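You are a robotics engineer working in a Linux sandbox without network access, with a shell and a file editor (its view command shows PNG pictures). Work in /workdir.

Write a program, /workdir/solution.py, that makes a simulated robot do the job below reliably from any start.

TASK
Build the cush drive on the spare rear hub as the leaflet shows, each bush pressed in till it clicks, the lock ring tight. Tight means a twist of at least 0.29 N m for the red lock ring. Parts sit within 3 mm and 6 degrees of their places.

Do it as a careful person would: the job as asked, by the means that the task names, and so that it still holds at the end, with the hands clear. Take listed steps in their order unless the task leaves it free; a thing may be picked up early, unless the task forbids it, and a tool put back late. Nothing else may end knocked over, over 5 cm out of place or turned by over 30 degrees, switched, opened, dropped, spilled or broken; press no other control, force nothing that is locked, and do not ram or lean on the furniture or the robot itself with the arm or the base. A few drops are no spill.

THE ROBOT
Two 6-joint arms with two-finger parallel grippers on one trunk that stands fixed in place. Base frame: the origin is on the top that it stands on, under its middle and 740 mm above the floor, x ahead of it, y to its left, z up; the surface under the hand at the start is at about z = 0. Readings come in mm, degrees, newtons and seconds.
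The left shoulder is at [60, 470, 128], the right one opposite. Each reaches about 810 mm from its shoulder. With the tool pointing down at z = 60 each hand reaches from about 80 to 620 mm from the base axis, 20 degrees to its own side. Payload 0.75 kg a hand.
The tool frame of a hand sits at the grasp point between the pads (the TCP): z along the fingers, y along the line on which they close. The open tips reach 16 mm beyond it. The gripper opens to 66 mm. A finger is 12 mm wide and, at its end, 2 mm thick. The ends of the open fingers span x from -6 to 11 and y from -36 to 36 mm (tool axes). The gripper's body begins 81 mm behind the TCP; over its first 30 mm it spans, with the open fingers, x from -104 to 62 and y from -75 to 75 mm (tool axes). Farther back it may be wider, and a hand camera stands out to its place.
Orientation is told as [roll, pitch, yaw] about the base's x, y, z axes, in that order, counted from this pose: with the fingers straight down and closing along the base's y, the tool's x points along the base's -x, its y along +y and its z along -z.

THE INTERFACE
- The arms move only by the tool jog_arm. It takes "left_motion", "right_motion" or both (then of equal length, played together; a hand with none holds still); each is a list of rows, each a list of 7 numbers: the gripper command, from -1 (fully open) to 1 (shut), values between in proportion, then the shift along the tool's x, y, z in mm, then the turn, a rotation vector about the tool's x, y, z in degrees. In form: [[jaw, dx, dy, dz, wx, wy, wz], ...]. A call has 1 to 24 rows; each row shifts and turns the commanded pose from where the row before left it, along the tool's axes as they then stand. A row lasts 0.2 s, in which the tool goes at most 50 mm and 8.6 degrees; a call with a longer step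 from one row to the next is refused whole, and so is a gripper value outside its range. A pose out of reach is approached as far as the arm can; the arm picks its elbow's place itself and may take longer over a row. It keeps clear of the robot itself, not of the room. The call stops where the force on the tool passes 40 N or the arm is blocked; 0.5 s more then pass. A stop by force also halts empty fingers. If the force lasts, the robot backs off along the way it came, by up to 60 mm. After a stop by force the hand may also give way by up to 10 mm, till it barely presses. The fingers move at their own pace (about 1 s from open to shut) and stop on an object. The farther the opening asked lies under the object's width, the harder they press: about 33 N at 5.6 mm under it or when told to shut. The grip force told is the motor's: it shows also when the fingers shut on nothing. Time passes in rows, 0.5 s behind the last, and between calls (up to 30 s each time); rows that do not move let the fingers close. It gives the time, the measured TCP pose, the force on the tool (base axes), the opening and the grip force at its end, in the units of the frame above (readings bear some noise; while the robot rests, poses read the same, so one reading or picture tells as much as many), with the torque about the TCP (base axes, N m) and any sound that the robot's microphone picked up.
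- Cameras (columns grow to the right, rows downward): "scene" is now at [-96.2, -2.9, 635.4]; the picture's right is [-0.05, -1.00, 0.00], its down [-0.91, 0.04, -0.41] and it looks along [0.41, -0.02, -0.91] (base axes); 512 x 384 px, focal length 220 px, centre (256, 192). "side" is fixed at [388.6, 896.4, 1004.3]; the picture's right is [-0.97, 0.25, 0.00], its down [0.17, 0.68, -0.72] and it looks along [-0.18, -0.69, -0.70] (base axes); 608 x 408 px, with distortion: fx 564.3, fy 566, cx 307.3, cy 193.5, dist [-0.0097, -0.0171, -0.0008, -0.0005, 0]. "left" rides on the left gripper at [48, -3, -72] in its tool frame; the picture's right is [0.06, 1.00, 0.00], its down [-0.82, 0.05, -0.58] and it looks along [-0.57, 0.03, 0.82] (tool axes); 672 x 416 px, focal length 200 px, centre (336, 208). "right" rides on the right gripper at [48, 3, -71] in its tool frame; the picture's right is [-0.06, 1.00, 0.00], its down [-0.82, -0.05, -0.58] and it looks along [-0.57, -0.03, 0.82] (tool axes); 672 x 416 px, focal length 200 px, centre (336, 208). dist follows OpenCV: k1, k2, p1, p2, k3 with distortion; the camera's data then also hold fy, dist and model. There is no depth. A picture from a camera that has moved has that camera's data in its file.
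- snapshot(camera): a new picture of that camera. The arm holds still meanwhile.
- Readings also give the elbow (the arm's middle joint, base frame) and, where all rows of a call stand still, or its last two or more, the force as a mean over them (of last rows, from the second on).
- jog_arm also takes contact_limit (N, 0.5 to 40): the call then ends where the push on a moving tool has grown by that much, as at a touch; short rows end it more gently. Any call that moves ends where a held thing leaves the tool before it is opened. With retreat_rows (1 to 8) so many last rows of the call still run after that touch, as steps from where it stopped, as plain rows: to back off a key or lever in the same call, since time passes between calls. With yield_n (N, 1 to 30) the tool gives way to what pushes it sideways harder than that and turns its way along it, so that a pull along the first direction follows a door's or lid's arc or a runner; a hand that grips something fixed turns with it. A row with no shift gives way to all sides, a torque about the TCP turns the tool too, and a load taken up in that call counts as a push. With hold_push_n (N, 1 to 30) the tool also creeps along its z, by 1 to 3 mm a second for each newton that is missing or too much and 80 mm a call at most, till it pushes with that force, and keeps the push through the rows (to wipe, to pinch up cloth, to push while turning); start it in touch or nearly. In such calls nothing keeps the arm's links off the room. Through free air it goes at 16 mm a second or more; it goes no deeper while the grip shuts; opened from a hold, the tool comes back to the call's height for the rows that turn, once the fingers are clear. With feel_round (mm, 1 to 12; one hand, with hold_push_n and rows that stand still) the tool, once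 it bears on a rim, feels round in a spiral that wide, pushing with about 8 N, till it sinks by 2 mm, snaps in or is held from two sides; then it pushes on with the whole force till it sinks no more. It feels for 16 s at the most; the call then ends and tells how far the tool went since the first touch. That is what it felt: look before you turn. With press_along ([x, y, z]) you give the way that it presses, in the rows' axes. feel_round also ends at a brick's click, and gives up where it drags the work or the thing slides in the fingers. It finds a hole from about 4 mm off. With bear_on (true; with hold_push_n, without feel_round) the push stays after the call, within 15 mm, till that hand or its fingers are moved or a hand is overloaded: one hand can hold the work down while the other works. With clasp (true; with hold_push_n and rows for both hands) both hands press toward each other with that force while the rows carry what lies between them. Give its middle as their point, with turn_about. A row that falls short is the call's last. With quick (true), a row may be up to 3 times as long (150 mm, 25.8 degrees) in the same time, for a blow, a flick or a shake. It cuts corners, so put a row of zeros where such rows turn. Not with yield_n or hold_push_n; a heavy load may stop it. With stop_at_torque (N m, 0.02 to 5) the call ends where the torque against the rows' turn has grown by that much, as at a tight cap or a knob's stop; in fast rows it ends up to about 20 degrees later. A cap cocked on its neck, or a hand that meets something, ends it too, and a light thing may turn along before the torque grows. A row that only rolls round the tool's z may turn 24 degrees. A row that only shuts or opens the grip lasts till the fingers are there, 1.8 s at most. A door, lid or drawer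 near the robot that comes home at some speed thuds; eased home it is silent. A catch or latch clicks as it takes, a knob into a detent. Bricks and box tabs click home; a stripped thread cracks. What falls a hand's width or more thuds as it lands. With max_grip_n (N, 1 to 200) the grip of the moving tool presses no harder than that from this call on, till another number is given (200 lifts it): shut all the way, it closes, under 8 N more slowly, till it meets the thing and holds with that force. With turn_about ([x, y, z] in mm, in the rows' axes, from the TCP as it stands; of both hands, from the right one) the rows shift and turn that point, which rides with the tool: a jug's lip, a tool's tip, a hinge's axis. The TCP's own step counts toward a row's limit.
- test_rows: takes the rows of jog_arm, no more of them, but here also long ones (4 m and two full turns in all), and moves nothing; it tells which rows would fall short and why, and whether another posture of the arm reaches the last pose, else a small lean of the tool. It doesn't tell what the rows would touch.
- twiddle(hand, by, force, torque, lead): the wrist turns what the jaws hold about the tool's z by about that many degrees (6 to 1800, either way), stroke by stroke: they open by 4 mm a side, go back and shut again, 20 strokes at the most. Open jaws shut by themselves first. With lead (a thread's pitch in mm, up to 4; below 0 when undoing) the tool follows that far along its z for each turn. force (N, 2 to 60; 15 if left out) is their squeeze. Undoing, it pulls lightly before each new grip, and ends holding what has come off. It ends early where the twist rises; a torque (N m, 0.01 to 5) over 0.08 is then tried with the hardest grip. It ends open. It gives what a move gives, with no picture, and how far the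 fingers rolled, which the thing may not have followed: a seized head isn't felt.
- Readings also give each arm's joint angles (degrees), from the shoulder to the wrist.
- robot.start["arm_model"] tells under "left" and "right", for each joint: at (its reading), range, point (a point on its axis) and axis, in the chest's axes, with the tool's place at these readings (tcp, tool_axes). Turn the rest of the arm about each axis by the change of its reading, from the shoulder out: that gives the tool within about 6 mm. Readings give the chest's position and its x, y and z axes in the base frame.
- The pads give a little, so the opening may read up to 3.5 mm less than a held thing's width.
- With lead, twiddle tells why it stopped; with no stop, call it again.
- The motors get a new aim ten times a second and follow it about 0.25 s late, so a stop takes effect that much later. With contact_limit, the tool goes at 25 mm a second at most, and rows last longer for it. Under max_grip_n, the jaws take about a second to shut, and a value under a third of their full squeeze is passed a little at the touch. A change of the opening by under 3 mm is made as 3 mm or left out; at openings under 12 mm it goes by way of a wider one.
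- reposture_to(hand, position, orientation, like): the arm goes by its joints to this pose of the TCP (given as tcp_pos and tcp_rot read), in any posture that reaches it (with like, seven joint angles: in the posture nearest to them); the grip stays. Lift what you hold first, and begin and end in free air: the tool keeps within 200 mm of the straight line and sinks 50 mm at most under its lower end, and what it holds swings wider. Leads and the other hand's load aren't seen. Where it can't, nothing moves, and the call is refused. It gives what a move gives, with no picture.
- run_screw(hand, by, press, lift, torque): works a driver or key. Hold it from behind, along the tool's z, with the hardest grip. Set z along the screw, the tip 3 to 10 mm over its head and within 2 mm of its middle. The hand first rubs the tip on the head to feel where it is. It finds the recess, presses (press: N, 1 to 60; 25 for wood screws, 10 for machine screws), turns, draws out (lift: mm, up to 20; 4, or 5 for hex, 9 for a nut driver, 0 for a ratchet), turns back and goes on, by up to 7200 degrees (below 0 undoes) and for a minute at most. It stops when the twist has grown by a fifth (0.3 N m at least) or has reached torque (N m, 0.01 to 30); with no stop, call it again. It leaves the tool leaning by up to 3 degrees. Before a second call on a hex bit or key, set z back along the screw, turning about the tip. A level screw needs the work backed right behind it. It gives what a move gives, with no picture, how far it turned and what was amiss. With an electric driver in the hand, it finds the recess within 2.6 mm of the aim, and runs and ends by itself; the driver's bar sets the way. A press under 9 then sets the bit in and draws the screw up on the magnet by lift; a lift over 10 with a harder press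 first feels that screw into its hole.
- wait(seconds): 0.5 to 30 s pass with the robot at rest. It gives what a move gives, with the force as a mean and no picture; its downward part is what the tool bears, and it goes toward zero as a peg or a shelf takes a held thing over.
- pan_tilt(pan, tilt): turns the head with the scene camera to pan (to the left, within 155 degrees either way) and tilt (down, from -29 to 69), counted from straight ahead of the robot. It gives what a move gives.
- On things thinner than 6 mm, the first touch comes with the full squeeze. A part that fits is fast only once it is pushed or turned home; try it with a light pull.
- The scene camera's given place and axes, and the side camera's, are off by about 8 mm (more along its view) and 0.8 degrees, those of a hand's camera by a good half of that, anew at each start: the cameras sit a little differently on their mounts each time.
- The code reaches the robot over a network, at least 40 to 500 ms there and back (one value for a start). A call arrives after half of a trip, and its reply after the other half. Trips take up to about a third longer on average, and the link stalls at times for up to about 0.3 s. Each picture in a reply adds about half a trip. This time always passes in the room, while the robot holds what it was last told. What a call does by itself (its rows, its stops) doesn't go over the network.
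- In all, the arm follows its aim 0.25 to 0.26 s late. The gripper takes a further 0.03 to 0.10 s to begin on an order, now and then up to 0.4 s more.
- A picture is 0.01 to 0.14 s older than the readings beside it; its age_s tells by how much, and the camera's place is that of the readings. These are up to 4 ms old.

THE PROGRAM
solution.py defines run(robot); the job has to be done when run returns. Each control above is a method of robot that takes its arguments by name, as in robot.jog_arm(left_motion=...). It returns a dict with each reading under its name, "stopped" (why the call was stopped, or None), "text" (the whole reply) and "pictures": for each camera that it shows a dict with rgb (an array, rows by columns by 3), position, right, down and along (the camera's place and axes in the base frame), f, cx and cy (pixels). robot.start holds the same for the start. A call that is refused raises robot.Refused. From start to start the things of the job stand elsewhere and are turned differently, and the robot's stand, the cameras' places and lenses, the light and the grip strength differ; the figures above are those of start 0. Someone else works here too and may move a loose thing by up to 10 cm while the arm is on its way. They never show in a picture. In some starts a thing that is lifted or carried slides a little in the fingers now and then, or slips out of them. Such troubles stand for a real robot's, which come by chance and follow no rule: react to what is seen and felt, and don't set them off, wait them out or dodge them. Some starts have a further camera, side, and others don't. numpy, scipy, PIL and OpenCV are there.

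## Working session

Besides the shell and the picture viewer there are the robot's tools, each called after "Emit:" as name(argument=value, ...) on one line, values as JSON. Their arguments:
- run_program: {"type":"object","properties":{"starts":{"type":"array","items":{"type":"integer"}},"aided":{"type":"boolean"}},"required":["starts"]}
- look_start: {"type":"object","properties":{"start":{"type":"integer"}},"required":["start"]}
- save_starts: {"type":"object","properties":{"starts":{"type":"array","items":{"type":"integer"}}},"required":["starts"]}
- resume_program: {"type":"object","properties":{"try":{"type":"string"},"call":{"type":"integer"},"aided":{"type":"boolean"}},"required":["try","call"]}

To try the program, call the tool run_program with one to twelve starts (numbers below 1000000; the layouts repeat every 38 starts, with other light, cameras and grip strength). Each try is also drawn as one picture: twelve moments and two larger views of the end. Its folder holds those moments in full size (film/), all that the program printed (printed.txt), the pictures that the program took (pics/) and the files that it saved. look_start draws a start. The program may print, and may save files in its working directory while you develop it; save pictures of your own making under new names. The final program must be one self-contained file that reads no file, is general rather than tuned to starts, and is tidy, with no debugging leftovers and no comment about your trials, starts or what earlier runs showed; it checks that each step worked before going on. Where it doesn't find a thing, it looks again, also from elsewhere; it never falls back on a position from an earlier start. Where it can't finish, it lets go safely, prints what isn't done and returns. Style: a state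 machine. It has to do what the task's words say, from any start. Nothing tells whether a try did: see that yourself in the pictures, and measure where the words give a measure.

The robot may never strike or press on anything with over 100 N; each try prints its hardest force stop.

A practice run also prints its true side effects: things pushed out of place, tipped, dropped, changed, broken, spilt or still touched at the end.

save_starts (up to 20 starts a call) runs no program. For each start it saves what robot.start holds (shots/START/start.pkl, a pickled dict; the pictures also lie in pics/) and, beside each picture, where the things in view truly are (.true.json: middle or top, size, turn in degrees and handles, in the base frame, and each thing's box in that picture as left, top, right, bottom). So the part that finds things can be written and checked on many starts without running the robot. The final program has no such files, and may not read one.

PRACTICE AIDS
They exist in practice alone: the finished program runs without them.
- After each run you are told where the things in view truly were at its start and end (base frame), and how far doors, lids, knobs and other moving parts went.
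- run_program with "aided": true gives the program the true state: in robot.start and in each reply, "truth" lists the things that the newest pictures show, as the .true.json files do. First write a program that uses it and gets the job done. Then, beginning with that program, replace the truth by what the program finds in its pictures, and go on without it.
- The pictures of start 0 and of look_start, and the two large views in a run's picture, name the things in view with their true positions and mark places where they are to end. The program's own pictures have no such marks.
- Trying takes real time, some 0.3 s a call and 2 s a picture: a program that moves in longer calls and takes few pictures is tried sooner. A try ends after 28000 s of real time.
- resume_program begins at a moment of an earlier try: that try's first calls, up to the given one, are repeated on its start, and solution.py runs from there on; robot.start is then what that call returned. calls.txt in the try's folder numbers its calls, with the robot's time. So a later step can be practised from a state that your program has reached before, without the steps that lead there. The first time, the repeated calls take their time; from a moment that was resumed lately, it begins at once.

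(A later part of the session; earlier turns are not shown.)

View /workdir/pics/m057.png

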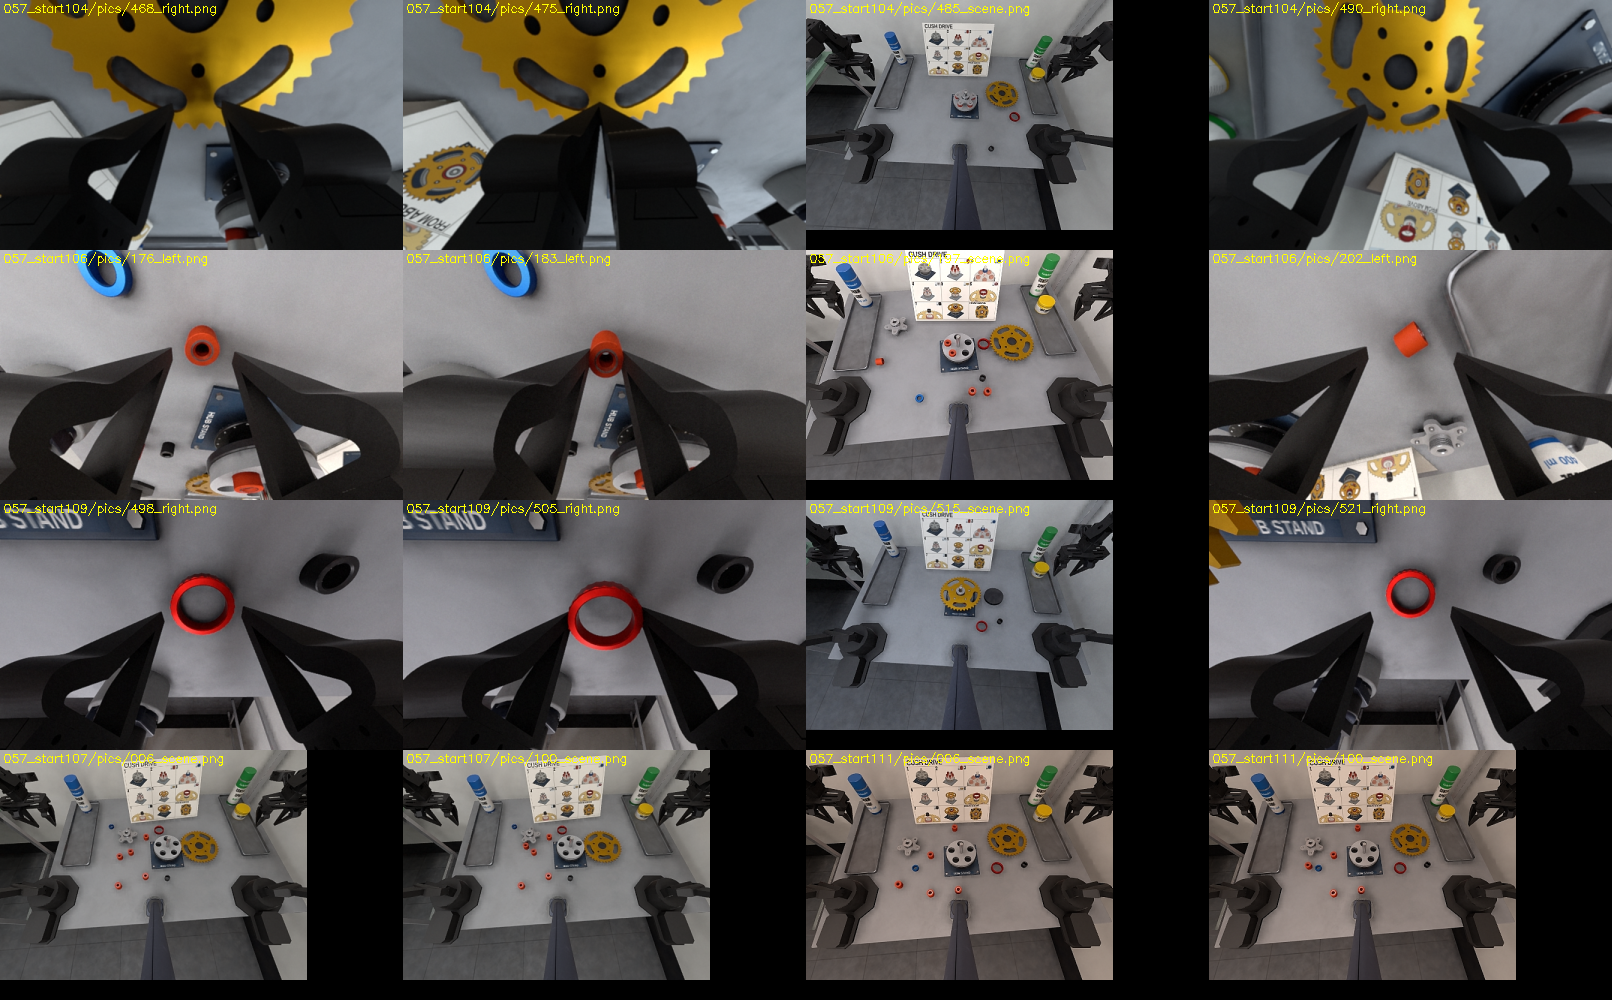

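Emit:
run_program(starts=[118,119,120,121,122,123,124,125,126,127,128,129])

```text
start 118: the program ran to its end; ended at 857 s after 526 calls; force stops 0; side effects: none; picture: runs/058_start118/film.png
truly, at the start (base frame, mm): blue inner spacer middle [257.0, 91.0, 6.0], turned -133.0 degrees; five-pin drive flange middle [374.0, 259.0, 24.0], turned -66.0 degrees; quick-change sprocket middle [343.0, -285.0, 23.0], turned -87.0 degrees; black axle collar middle [160.0, 88.0, 10.0], turned -9.0 degrees; orange cush bush middle [212.0, 243.0, 14.0], turned -78.0 degrees; orange cush bush middle [-2.0, 215.0, 14.0], turned -36.0 degrees; orange cush bush middle [401.0, 71.0, 14.0], turned -156.0 degrees; orange cush bush middle [425.0, -2.0, 14.0], turned 117.0 degrees; orange cush bush middle [129.0, -83.0, 14.0], turned -100.0 degrees; red lock ring middle [92.0, -314.0, 7.0], turned -175.0 degrees; black sprocket rest middle [343.0, -285.0, 10.0], turned -97.0 degrees; cush drive leaflet middle [623.0, -101.0, 133.0], turned -89.0 degrees
truly, at the end (base frame, mm): blue inner spacer middle [272.0, -59.0, 84.0], turned -136.0 degrees; five-pin drive flange middle [276.0, -59.0, 97.0], turned -85.0 degrees; quick-change sprocket middle [272.0, -59.0, 101.0], turned -85.0 degrees; black axle collar middle [272.0, -59.0, 130.0], turned -35.0 degrees; orange cush bush middle [282.0, -14.0, 76.0], turned -111.0 degrees; orange cush bush middle [233.0, -36.0, 76.0], turned 36.0 degrees; orange cush bush middle [290.0, -101.0, 76.0], turned -136.0 degrees; orange cush bush middle [318.0, -55.0, 76.0], turned -131.0 degrees; orange cush bush middle [238.0, -90.0, 76.0], turned -161.0 degrees; red lock ring middle [272.0, -59.0, 111.0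], turned 134.0 degrees; black sprocket rest middle [343.0, -285.0, 10.0], turned -96.0 degrees; steel drip pan middle [422.0, 437.0, 10.0], turned -85.0 degrees; awning chain lube can middle [596.0, 453.0, 107.0], turned -85.0 degrees; steel drip pan middle [511.0, -519.0, 10.0], turned -85.0 degrees; awning hub grease tin middle [566.0, -519.0, 34.0], turned -85.0 degrees; awning contact spray can middle [685.0, -503.0, 107.0], turned -85.0 degrees
The cush drive is built.

start 119: the program ran to its end; ended at 760 s after 603 calls; force stops 0; side effects: none; picture: runs/058_start119/film.png
truly, at the start (base frame, mm): blue inner spacer middle [401.0, 293.0, 6.0], turned 49.0 degrees; five-pin drive flange middle [325.0, 170.0, 24.0], turned -68.0 degrees; quick-change sprocket middle [360.0, -201.0, 23.0], turned -82.0 degrees; black axle collar middle [314.0, -374.0, 10.0], turned 67.0 degrees; orange cush bush middle [443.0, 89.0, 14.0], turned -68.0 degrees; orange cush bush middle [400.0, -1.0, 14.0], turned 66.0 degrees; orange cush bush middle [118.0, 25.0, 14.0], turned -135.0 degrees; orange cush bush middle [142.0, -159.0, 14.0], turned 38.0 degrees; orange cush bush middle [156.0, 92.0, 14.0], turned -84.0 degrees; red lock ring middle [139.0, -257.0, 7.0], turned 160.0 degrees; black sprocket rest middle [360.0, -201.0, 10.0], turned -92.0 degrees; steel drip pan middle [460.0, 437.0, 10.0], turned -91.0 degrees; cush drive leaflet middle [617.0, 75.0, 133.0], turned -91.0 degrees
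truly, at the end (base frame, mm): blue inner spacer middle [259.0, -40.0, 84.0], turned 5.0 degrees; five-pin drive flange middle [263.0, -40.0, 97.0], turned -91.0 degrees; quick-change sprocket middle [259.0, -41.0, 101.0], turned 125.0 degrees; black axle collar middle [259.0, -40.0, 130.0], turned 118.0 degrees; orange cush bush middle [222.0, -13.0, 76.0], turned -60.0 degrees; orange cush bush middle [305.0, -41.0, 76.0], turned 171.0 degrees; orange cush bush middle [272.0, -84.0, 76.0], turned -95.0 degrees; orange cush bush middle [221.0, -67.0, 76.0], turned 15.0 degrees; orange cush bush middle [273.0, 3.0, 76.0], turned -122.0 degrees; red lock ring middle [259.0, -40.0, 111.0], turned 154.0 degrees; steel drip pan middle [460.0, 437.0, 10.0], turned -91.0 degrees; steel drip pan middle [448.0, -523.0, 10.0], turned -91.0 degrees; awning hub grease tin middle [503.0, -528.0, 34.0], turned -91.0 degrees; black sprocket rest middle [360.0, -201.0, 10.0], turned -92.0 degrees; awning chain lube can middle [635.0, 435.0, 107.0], turned -91.0 degrees; awning contact spray can middle [623.0, -525.0, 107.0], turned -91.0 degrees
The cush drive is built.

start 120: the program ran to its end; ended at 904 s after 583 calls; force stops 0; side effects: none; picture: runs/058_start120/film.png
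truly, at the start (base frame, mm): blue inner spacer middle [349.0, 167.0, 6.0], turned 65.0 degrees; five-pin drive flange middle [142.0, 319.0, 24.0], turned -14.0 degrees; quick-change sprocket middle [389.0, -254.0, 23.0], turned -88.0 degrees; black axle collar middle [222.0, -260.0, 10.0], turned 10.0 degrees; orange cush bush middle [160.0, -137.0, 14.0], turned 53.0 degrees; orange cush bush middle [277.0, 216.0, 14.0], turned -34.0 degrees; orange cush bush middle [107.0, -40.0, 14.0], turned 93.0 degrees; orange cush bush middle [97.0, 40.0, 14.0], turned -17.0 degrees; orange cush bush middle [413.0, 212.0, 14.0], turned 107.0 degrees; red lock ring middle [228.0, -152.0, 7.0], turned 88.0 degrees; black sprocket rest middle [389.0, -254.0, 10.0], turned -98.0 degrees; cush drive leaflet middle [608.0, 52.0, 133.0], turned -89.0 degrees
truly, at the end (base frame, mm): blue inner spacer middle [286.0, 7.0, 84.0], turned 53.0 degrees; five-pin drive flange middle [287.0, 3.0, 97.0], turned -162.0 degrees; quick-change sprocket middle [285.0, 8.0, 101.0], turned -162.0 degrees; black axle collar middle [286.0, 8.0, 130.0], turned -110.0 degrees; orange cush bush middle [249.0, -20.0, 76.0], turned 17.0 degrees; orange cush bush middle [248.0, 34.0, 76.0], turned -27.0 degrees; orange cush bush middle [300.0, -36.0, 76.0], turned 160.0 degrees; orange cush bush middle [332.0, 8.0, 76.0], turned -97.0 degrees; orange cush bush middle [299.0, 51.0, 76.0], turned 64.0 degrees; red lock ring middle [286.0, 8.0, 111.0], turned 79.0 degrees; black sprocket rest middle [389.0, -254.0, 10.0], turned -98.0 degrees; steel drip pan middle [477.0, 489.0, 10.0], turned -90.0 degrees; steel drip pan middle [484.0, -471.0, 10.0], turned -90.0 degrees; awning hub grease tin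 middle [539.0, -476.0, 34.0], turned -90.0 degrees; awning chain lube can middle [652.0, 490.0, 107.0], turned -90.0 degrees; awning contact spray can middle [659.0, -470.0, 107.0], turned -90.0 degrees
The cush drive is built.

start 121: the program ran to its end; ended at 683 s after 540 calls; force stops 0; side effects: none; picture: runs/058_start121/film.png
truly, at the start (base frame, mm): blue inner spacer middle [386.0, 315.0, 6.0], turned 168.0 degrees; five-pin drive flange middle [308.0, 204.0, 24.0], turned -18.0 degrees; quick-change sprocket middle [347.0, -196.0, 23.0], turned -88.0 degrees; black axle collar middle [124.0, -149.0, 10.0], turned 96.0 degrees; orange cush bush middle [94.0, -17.0, 14.0], turned -139.0 degrees; orange cush bush middle [106.0, 229.0, 14.0], turned -103.0 degrees; orange cush bush middle [161.0, 147.0, 14.0], turned -11.0 degrees; orange cush bush middle [489.0, 5.0, 14.0], turned 26.0 degrees; orange cush bush middle [167.0, 258.0, 14.0], turned -151.0 degrees; red lock ring middle [200.0, -139.0, 7.0], turned 86.0 degrees; steel drip pan middle [454.0, -484.0, 10.0], turned -93.0 degrees; awning hub grease tin middle [509.0, -493.0, 34.0], turned -93.0 degrees; awning contact spray can middle [629.0, -495.0, 107.0], turned -93.0 degrees; black sprocket rest middle [347.0, -196.0, 10.0], turned -98.0 degrees
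truly, at the end (base frame, mm): blue inner spacer middle [289.0, 6.0, 84.0], turned -166.0 degrees; five-pin drive flange middle [285.0, 4.0, 97.0], turned 122.0 degrees; quick-change sprocket middle [288.0, 6.0, 101.0], turned -94.0 degrees; black axle collar middle [289.0, 7.0, 130.0], turned -42.0 degrees; orange cush bush middle [300.0, -38.0, 76.0], turned -61.0 degrees; orange cush bush middle [305.0, 49.0, 76.0], turned -120.0 degrees; orange cush bush middle [250.0, -18.0, 76.0], turned 83.0 degrees; orange cush bush middle [334.0, 4.0, 76.0], turned 62.0 degrees; orange cush bush middle [253.0, 36.0, 76.0], turned -146.0 degrees; red lock ring middle [288.0, 6.0, 111.0], turned 89.0 degrees; steel drip pan middle [454.0, -484.0, 10.0], turned -93.0 degrees; awning hub grease tin middle [509.0, -493.0, 34.0], turned -93.0 degrees; black sprocket rest middle [347.0, -196.0, 10.0], turned -98.0 degrees; steel drip pan middle [512.0, 474.0, 10.0], turned -93.0 degrees; awning contact spray can middle [629.0, -495.0, 107.0], turned -93.0 degrees; awning chain lube can middle [687.0, 463.0, 107.0], turned -93.0 degrees
The cush drive is built.

start 122: the program ran to its end; ended at 676 s after 559 calls; force stops 0; side effects: none; picture: runs/058_start122/film.png
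truly, at the start (base frame, mm): blue inner spacer middle [291.0, 382.0, 6.0], turned -13.0 degrees; five-pin drive flange middle [274.0, 239.0, 24.0], turned 165.0 degrees; quick-change sprocket middle [362.0, -155.0, 23.0], turned -93.0 degrees; black axle collar middle [416.0, -3.0, 10.0], turned -31.0 degrees; orange cush bush middle [462.0, 79.0, 14.0], turned -177.0 degrees; orange cush bush middle [94.0, 342.0, 14.0], turned -174.0 degrees; orange cush bush middle [116.0, 171.0, 14.0], turned 116.0 degrees; orange cush bush middle [432.0, 200.0, 14.0], turned -158.0 degrees; orange cush bush middle [388.0, 63.0, 14.0], turned -59.0 degrees; red lock ring middle [76.0, -280.0, 7.0], turned 38.0 degrees; awning hub grease tin middle [489.0, -431.0, 34.0], turned -94.0 degrees; steel drip pan middle [435.0, -423.0, 10.0], turned -94.0 degrees; awning contact spray can middle [609.0, -434.0, 107.0], turned -94.0 degrees; steel drip pan middle [496.0, 535.0, 10.0], turned -94.0 degrees; cush drive leaflet middle [619.0, 31.0, 133.0], turned -94.0 degrees
truly, at the end (base frame, mm): blue inner spacer middle [270.0, 68.0, 84.0], turned -60.0 degrees; five-pin drive flange middle [267.0, 66.0, 97.0], turned 122.0 degrees; quick-change sprocket middle [270.0, 69.0, 101.0], turned 50.0 degrees; black axle collar middle [271.0, 69.0, 130.0], turned -86.0 degrees; orange cush bush middle [316.0, 66.0, 76.0], turned 112.0 degrees; orange cush bush middle [235.0, 98.0, 76.0], turned -139.0 degrees; orange cush bush middle [232.0, 44.0, 76.0], turned -142.0 degrees; orange cush bush middle [288.0, 111.0, 76.0], turned 144.0 degrees; orange cush bush middle [282.0, 24.0, 76.0], turned 46.0 degrees; red lock ring middle [271.0, 68.0, 111.0], turned -180.0 degrees; steel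 drip pan middle [435.0, -423.0, 10.0], turned -94.0 degrees; awning hub grease tin middle [489.0, -431.0, 34.0], turned -94.0 degrees; steel drip pan middle [496.0, 535.0, 10.0], turned -94.0 degrees; awning contact spray can middle [609.0, -434.0, 107.0], turned -94.0 degrees; black sprocket rest middle [362.0, -155.0, 10.0], turned -103.0 degrees; awning chain lube can middle [670.0, 524.0, 107.0], turned -94.0 degrees
The cush drive is built.

start 123: the program ran to its end; ended at 732 s after 597 calls; force stops 0; side effects: none; picture: runs/058_start123/film.png
truly, at the start (base frame, mm): blue inner spacer middle [101.0, 190.0, 6.0], turned 64.0 degrees; five-pin drive flange middle [282.0, 307.0, 24.0], turned 73.0 degrees; quick-change sprocket middle [318.0, -259.0, 23.0], turned -98.0 degrees; black axle collar middle [410.0, -118.0, 10.0], turned -127.0 degrees; orange cush bush middle [118.0, 41.0, 14.0], turned -163.0 degrees; orange cush bush middle [416.0, 102.0, 14.0], turned -141.0 degrees; orange cush bush middle [468.0, 207.0, 14.0], turned 62.0 degrees; orange cush bush middle [427.0, -14.0, 14.0], turned 53.0 degrees; orange cush bush middle [162.0, 119.0, 14.0], turned 47.0 degrees; red lock ring middle [167.0, -140.0, 7.0], turned -18.0 degrees; awning hub grease tin middle [479.0, -514.0, 34.0], turned -95.0 degrees; steel drip pan middle [425.0, -504.0, 10.0], turned -95.0 degrees; awning contact spray can middle [599.0, -520.0, 107.0], turned -95.0 degrees; black sprocket rest middle [318.0, -259.0, 10.0], turned -108.0 degrees; cush drive leaflet middle [618.0, 1.0, 133.0], turned -94.0 degrees; steel drip pan middle [515.0, 452.0, 10.0], turned -95.0 degrees
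truly, at the end (base frame, mm): blue inner spacer middle [276.0, -8.0, 84.0], turned 148.0 degrees; five-pin drive flange middle [273.0, -5.0, 97.0], turned 48.0 degrees; quick-change sprocket middle [276.0, -7.0, 101.0], turned 48.0 degrees; black axle collar middle [276.0, -8.0, 130.0], turned -178.0 degrees; orange cush bush middle [286.0, -52.0, 76.0], turned -167.0 degrees; orange cush bush middle [237.0, -31.0, 76.0], turned -67.0 degrees; orange cush bush middle [242.0, 23.0, 76.0], turned 102.0 degrees; orange cush bush middle [322.0, -12.0, 76.0], turned 137.0 degrees; orange cush bush middle [294.0, 35.0, 76.0], turned 1.0 degrees; red lock ring middle [276.0, -7.0, 111.0], turned -17.0 degrees; black sprocket rest middle [318.0, -259.0, 10.0], turned -108.0 degrees; steel drip pan middle [425.0, -504.0, 10.0], turned -95.0 degrees; awning hub grease tin middle [479.0, -514.0, 34.0], turned -95.0 degrees; steel drip pan middle [515.0, 452.0, 10.0], turned -95.0 degrees; awning contact spray can middle [599.0, -520.0, 107.0], turned -95.0 degrees; awning chain lube can middle [690.0, 436.0, 107.0], turned -95.0 degrees
The cush drive is built.

start 124: the program ran to its end; ended at 826 s after 590 calls; force stops 0; side effects: none; picture: runs/058_start124/film.png
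truly, at the start (base frame, mm): blue inner spacer middle [91.0, 39.0, 6.0], turned -23.0 degrees; five-pin drive flange middle [423.0, 122.0, 24.0], turned 178.0 degrees; quick-change sprocket middle [345.0, -233.0, 23.0], turned -93.0 degrees; black axle collar middle [312.0, -400.0, 10.0], turned -117.0 degrees; orange cush bush middle [391.0, -51.0, 14.0], turned -130.0 degrees; orange cush bush middle [399.0, 255.0, 14.0], turned 42.0 degrees; orange cush bush middle [243.0, 223.0, 14.0], turned -8.0 degrees; orange cush bush middle [337.0, 258.0, 14.0], turned 66.0 degrees; orange cush bush middle [138.0, 270.0, 14.0], turned 117.0 degrees; red lock ring middle [110.0, -37.0, 7.0], turned -65.0 degrees; black sprocket rest middle [345.0, -233.0, 10.0], turned -103.0 degrees; cush drive leaflet middle [605.0, -110.0, 133.0], turned -89.0 degrees
truly, at the end (base frame, mm): blue inner spacer middle [260.0, -54.0, 84.0], turned -34.0 degrees; five-pin drive flange middle [256.0, -56.0, 97.0], turned 126.0 degrees; quick-change sprocket middle [260.0, -54.0, 101.0], turned -18.0 degrees; black axle collar middle [260.0, -53.0, 130.0], turned -71.0 degrees; orange cush bush middle [274.0, -97.0, 76.0], turned -65.0 degrees; orange cush bush middle [223.0, -81.0, 76.0], turned 33.0 degrees; orange cush bush middle [306.0, -53.0, 76.0], turned -50.0 degrees; orange cush bush middle [274.0, -9.0, 76.0], turned 18.0 degrees; orange cush bush middle [222.0, -26.0, 76.0], turned 151.0 degrees; red lock ring middle [260.0, -53.0, 111.0], turned -104.0 degrees; steel drip pan middle [452.0, 428.0, 10.0], turned -90.0 degrees; black sprocket rest middle [345.0, -233.0, 10.0], turned -103.0 degrees; steel drip pan middle [458.0, -532.0, 10.0], turned -90.0 degrees; awning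 hub grease tin middle [513.0, -537.0, 34.0], turned -90.0 degrees; awning chain lube can middle [627.0, 429.0, 107.0], turned -90.0 degrees; awning contact spray can middle [633.0, -531.0, 107.0], turned -90.0 degrees
The cush drive is built.

start 125: the program ran to its end; ended at 821 s after 524 calls; force stops 0; side effects: none; picture: runs/058_start125/film.png
truly, at the start (base frame, mm): blue inner spacer middle [407.0, 99.0, 6.0], turned -73.0 degrees; five-pin drive flange middle [408.0, 247.0, 24.0], turned 1.0 degrees; quick-change sprocket middle [364.0, -235.0, 23.0], turned -96.0 degrees; black axle collar middle [81.0, -76.0, 10.0], turned 134.0 degrees; orange cush bush middle [126.0, 38.0, 14.0], turned -163.0 degrees; orange cush bush middle [464.0, 145.0, 14.0], turned 71.0 degrees; orange cush bush middle [124.0, 128.0, 14.0], turned 139.0 degrees; orange cush bush middle [-31.0, 172.0, 14.0], turned 126.0 degrees; orange cush bush middle [466.0, -28.0, 14.0], turned 130.0 degrees; red lock ring middle [174.0, -192.0, 7.0], turned -127.0 degrees; black sprocket rest middle [364.0, -235.0, 10.0], turned -106.0 degrees; cush drive leaflet middle [610.0, 42.0, 133.0], turned -91.0 degrees
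truly, at the end (base frame, mm): blue inner spacer middle [258.0, 33.0, 84.0], turned -70.0 degrees; five-pin drive flange middle [259.0, 37.0, 97.0], turned -19.0 degrees; quick-change sprocket middle [258.0, 33.0, 101.0], turned 125.0 degrees; black axle collar middle [258.0, 33.0, 130.0], turned 164.0 degrees; orange cush bush middle [272.0, -11.0, 76.0], turned 137.0 degrees; orange cush bush middle [272.0, 76.0, 76.0], turned 127.0 degrees; orange cush bush middle [220.0, 6.0, 76.0], turned -126.0 degrees; orange cush bush middle [221.0, 60.0, 76.0], turned -165.0 degrees; orange cush bush middle [304.0, 32.0, 76.0], turned 129.0 degrees; red lock ring middle [258.0, 33.0, 111.0], turned -135.0 degrees; steel drip pan middle [450.0, -448.0, 10.0], turned -90.0 degrees; steel drip pan middle [456.0, 511.0, 10.0], turned -90.0 degrees; awning hub grease tin middle [505.0, -454.0, 34.0], turned -90.0 degrees; black sprocket rest middle [364.0, -234.0, 10.0], turned -106.0 degrees; awning contact spray can middle [625.0, -449.0, 107.0], turned -90.0 degrees; awning chain lube can middle [631.0, 511.0, 107.0], turned -90.0 degrees
The cush drive is built.

start 126: the program ran to its end; ended at 940 s after 611 calls; force stops 0; side effects: none; picture: runs/058_start126/film.png
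truly, at the start (base frame, mm): blue inner spacer middle [213.0, 242.0, 6.0], turned -18.0 degrees; five-pin drive flange middle [342.0, 247.0, 24.0], turned 135.0 degrees; quick-change sprocket middle [359.0, -166.0, 23.0], turned -83.0 degrees; black axle collar middle [46.0, -251.0, 10.0], turned 147.0 degrees; orange cush bush middle [401.0, 106.0, 14.0], turned 95.0 degrees; orange cush bush middle [188.0, -102.0, 14.0], turned 54.0 degrees; orange cush bush middle [274.0, 130.0, 14.0], turned -49.0 degrees; orange cush bush middle [146.0, 95.0, 14.0], turned 133.0 degrees; orange cush bush middle [136.0, 28.0, 14.0], turned 113.0 degrees; red lock ring middle [241.0, -340.0, 7.0], turned 58.0 degrees; black sprocket rest middle [359.0, -166.0, 10.0], turned -93.0 degrees; cush drive leaflet middle [625.0, 50.0, 133.0], turned -97.0 degrees; steel drip pan middle [492.0, 478.0, 10.0], turned -92.0 degrees
truly, at the end (base frame, mm): blue inner spacer middle [280.0, 5.0, 84.0], turned 55.0 degrees; five-pin drive flange middle [282.0, 9.0, 97.0], turned -21.0 degrees; quick-change sprocket middle [281.0, 5.0, 101.0], turned -93.0 degrees; black axle collar middle [281.0, 5.0, 130.0], turned -99.0 degrees; orange cush bush middle [296.0, 48.0, 76.0], turned 27.0 degrees; orange cush bush middle [242.0, -21.0, 76.0], turned 20.0 degrees; orange cush bush middle [244.0, 33.0, 76.0], turned -151.0 degrees; orange cush bush middle [293.0, -39.0, 76.0], turned 158.0 degrees; orange cush bush middle [326.0, 4.0, 76.0], turned 36.0 degrees; red lock ring middle [280.0, 5.0, 111.0], turned 61.0 degrees; steel drip pan middle [459.0, -481.0, 10.0], turned -92.0 degrees; awning hub grease tin middle [513.0, -488.0, 34.0], turned -92.0 degrees; steel drip pan middle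 [492.0, 478.0, 10.0], turned -92.0 degrees; black sprocket rest middle [359.0, -166.0, 10.0], turned -93.0 degrees; awning contact spray can middle [633.0, -487.0, 107.0], turned -92.0 degrees; awning chain lube can middle [667.0, 472.0, 107.0], turned -92.0 degrees
The cush drive is built.

start 127: the program ran to its end; ended at 662 s after 492 calls; force stops 0; side effects: none; picture: runs/058_start127/film.png
truly, at the start (base frame, mm): blue inner spacer middle [166.0, 330.0, 6.0], turned 36.0 degrees; five-pin drive flange middle [379.0, 214.0, 24.0], turned 24.0 degrees; quick-change sprocket middle [333.0, -177.0, 23.0], turned -91.0 degrees; black axle collar middle [152.0, -80.0, 10.0], turned -129.0 degrees; orange cush bush middle [409.0, 330.0, 14.0], turned 12.0 degrees; orange cush bush middle [147.0, 16.0, 14.0], turned 177.0 degrees; orange cush bush middle [154.0, 199.0, 14.0], turned 157.0 degrees; orange cush bush middle [238.0, 200.0, 14.0], turned 70.0 degrees; orange cush bush middle [414.0, 77.0, 14.0], turned 135.0 degrees; red lock ring middle [301.0, -303.0, 7.0], turned 12.0 degrees; steel drip pan middle [492.0, -449.0, 10.0], turned -87.0 degrees; awning hub grease tin middle [547.0, -452.0, 34.0], turned -87.0 degrees; steel drip pan middle [447.0, 509.0, 10.0], turned -87.0 degrees; awning contact spray can middle [667.0, -441.0, 107.0], turned -87.0 degrees; black sprocket rest middle [333.0, -177.0, 10.0], turned -101.0 degrees; awning chain lube can middle [622.0, 518.0, 107.0], turned -87.0 degrees
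truly, at the end (base frame, mm): blue inner spacer middle [275.0, 21.0, 84.0], turned 27.0 degrees; five-pin drive flange middle [276.0, 25.0, 97.0], turned -16.0 degrees; quick-change sprocket middle [275.0, 21.0, 101.0], turned -160.0 degrees; black axle collar middle [275.0, 21.0, 130.0], turned -131.0 degrees; orange cush bush middle [236.0, 46.0, 76.0], turned -6.0 degrees; orange cush bush middle [291.0, -22.0, 76.0], turned -94.0 degrees; orange cush bush middle [239.0, -8.0, 76.0], turned -103.0 degrees; orange cush bush middle [287.0, 65.0, 76.0], turned 38.0 degrees; orange cush bush middle [321.0, 23.0, 76.0], turned 18.0 degrees; red lock ring middle [275.0, 21.0, 111.0], turned 40.0 degrees; steel drip pan middle [447.0, 509.0, 10.0], turned -87.0 degrees; steel drip pan middle [492.0, -449.0, 10.0], turned -87.0 degrees; awning hub grease tin middle [547.0, -452.0, 34.0], turned -87.0 degrees; black sprocket rest middle [333.0, -177.0, 10.0], turned -101.0 degrees; awning chain lube can middle [622.0, 518.0, 107.0], turned -87.0 degrees; awning contact spray can middle [667.0, -441.0, 107.0], turned -87.0 degrees
The cush drive is built.

start 128: the program ran to its end; ended at 624 s after 499 calls; force stops 0; side effects: none; picture: runs/058_start128/film.png
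truly, at the start (base frame, mm): blue inner spacer middle [108.0, -41.0, 6.0], turned 60.0 degrees; five-pin drive flange middle [347.0, 159.0, 24.0], turned -166.0 degrees; quick-change sprocket middle [318.0, -316.0, 23.0], turned -68.0 degrees; black axle collar middle [16.0, -279.0, 10.0], turned -112.0 degrees; orange cush bush middle [131.0, -154.0, 14.0], turned 98.0 degrees; orange cush bush middle [419.0, -56.0, 14.0], turned -7.0 degrees; orange cush bush middle [187.0, 98.0, 14.0], turned -61.0 degrees; orange cush bush middle [186.0, 218.0, 14.0], turned -128.0 degrees; orange cush bush middle [396.0, 3.0, 14.0], turned 157.0 degrees; red lock ring middle [188.0, -325.0, 7.0], turned -174.0 degrees; black sprocket rest middle [318.0, -316.0, 10.0], turned -78.0 degrees; steel drip pan middle [424.0, 421.0, 10.0], turned -88.0 degrees; awning chain lube can middle [599.0, 426.0, 107.0], turned -88.0 degrees; cush drive leaflet middle [591.0, -55.0, 133.0], turned -86.0 degrees
truly, at the end (base frame, mm): blue inner spacer middle [243.0, -63.0, 84.0], turned 62.0 degrees; five-pin drive flange middle [244.0, -68.0, 97.0], turned -161.0 degrees; quick-change sprocket middle [243.0, -64.0, 101.0], turned -89.0 degrees; black axle collar middle [242.0, -63.0, 130.0], turned -150.0 degrees; orange cush bush middle [206.0, -92.0, 76.0], turned 148.0 degrees; orange cush bush middle [258.0, -107.0, 76.0], turned 42.0 degrees; orange cush bush middle [204.0, -38.0, 76.0], turned -28.0 degrees; orange cush bush middle [255.0, -20.0, 76.0], turned -159.0 degrees; orange cush bush middle [288.0, -63.0, 76.0], turned -95.0 degrees; red lock ring middle [242.0, -64.0, 111.0], turned -171.0 degrees; black sprocket rest middle [319.0, -315.0, 10.0], turned -78.0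 degrees; steel drip pan middle [424.0, 421.0, 10.0], turned -88.0 degrees; steel drip pan middle [451.0, -538.0, 10.0], turned -88.0 degrees; awning hub grease tin middle [506.0, -542.0, 34.0], turned -88.0 degrees; awning chain lube can middle [599.0, 426.0, 107.0], turned -88.0 degrees; awning contact spray can middle [626.0, -533.0, 107.0], turned -88.0 degrees
The cush drive is built.

start 129: the program ran to its end; ended at 739 s after 566 calls; force stops 0; side effects: none; picture: runs/058_start129/film.png
truly, at the start (base frame, mm): blue inner spacer middle [103.0, 281.0, 6.0], turned -14.0 degrees; five-pin drive flange middle [355.0, 186.0, 24.0], turned -62.0 degrees; quick-change sprocket middle [353.0, -194.0, 23.0], turned -90.0 degrees; black axle collar middle [87.0, -106.0, 10.0], turned 63.0 degrees; orange cush bush middle [184.0, 221.0, 14.0], turned 54.0 degrees; orange cush bush middle [96.0, 78.0, 14.0], turned -154.0 degrees; orange cush bush middle [14.0, 280.0, 14.0], turned -141.0 degrees; orange cush bush middle [390.0, 31.0, 14.0], turned -17.0 degrees; orange cush bush middle [245.0, 350.0, 14.0], turned -143.0 degrees; red lock ring middle [79.0, -261.0, 7.0], turned -25.0 degrees; steel drip pan middle [457.0, -434.0, 10.0], turned -89.0 degrees; awning hub grease tin middle [512.0, -438.0, 34.0], turned -89.0 degrees; awning contact spray can middle [632.0, -430.0, 107.0], turned -89.0 degrees; black sprocket rest middle [353.0, -194.0, 10.0], turned -100.0 degrees; steel drip pan middle [433.0, 526.0, 10.0], turned -89.0 degrees
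truly, at the end (base frame, mm): blue inner spacer middle [250.0, 41.0, 84.0], turned -20.0 degrees; five-pin drive flange middle [255.0, 41.0, 97.0], turned -89.0 degrees; quick-change sprocket middle [251.0, 41.0, 101.0], turned 127.0 degrees; black axle collar middle [250.0, 41.0, 130.0], turned 82.0 degrees; orange cush bush middle [296.0, 42.0, 76.0], turned -53.0 degrees; orange cush bush middle [214.0, 13.0, 76.0], turned 167.0 degrees; orange cush bush middle [263.0, 85.0, 76.0], turned -121.0 degrees; orange cush bush middle [266.0, -2.0, 76.0], turned 28.0 degrees; orange cush bush middle [212.0, 67.0, 76.0], turned -162.0 degrees; red lock ring middle [250.0, 41.0, 111.0], turned -46.0 degrees; steel drip pan middle [433.0, 526.0, 10.0], turned -89.0 degrees; steel drip pan middle [457.0, -434.0, 10.0], turned -89.0 degrees; awning hub grease tin middle [512.0, -438.0, 34.0], turned -89.0 degrees; black sprocket rest middle [353.0, -194.0, 10.0], turned -100.0 degrees; awning chain lube can middle [608.0, 530.0, 107.0], turned -89.0 degrees; awning contact spray can middle [632.0, -430.0, 107.0], turned -89.0 degrees
The cush drive is built.
```

```bash
cd /workdir; for d in runs/058_*; do echo "$d: $(ls $d/pics | grep png | grep -B2 -A1 scene | grep -v -E '^0(0|1)[0-9]_|--' | tr '\n' ' ')"; done
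```

```text
runs/058_start118: 
runs/058_start119: 
runs/058_start120: 412_left.png 419_left.png 428_scene.png 433_left.png 
runs/058_start121: 380_left.png 387_left.png 396_scene.png 401_left.png 
runs/058_start122: 
runs/058_start123: 
runs/058_start124: 
runs/058_start125: 
runs/058_start126: 
runs/058_start127: 
runs/058_start128: 
runs/058_start129: 329_right.png 337_left.png 343_scene.png 348_right.png 
```

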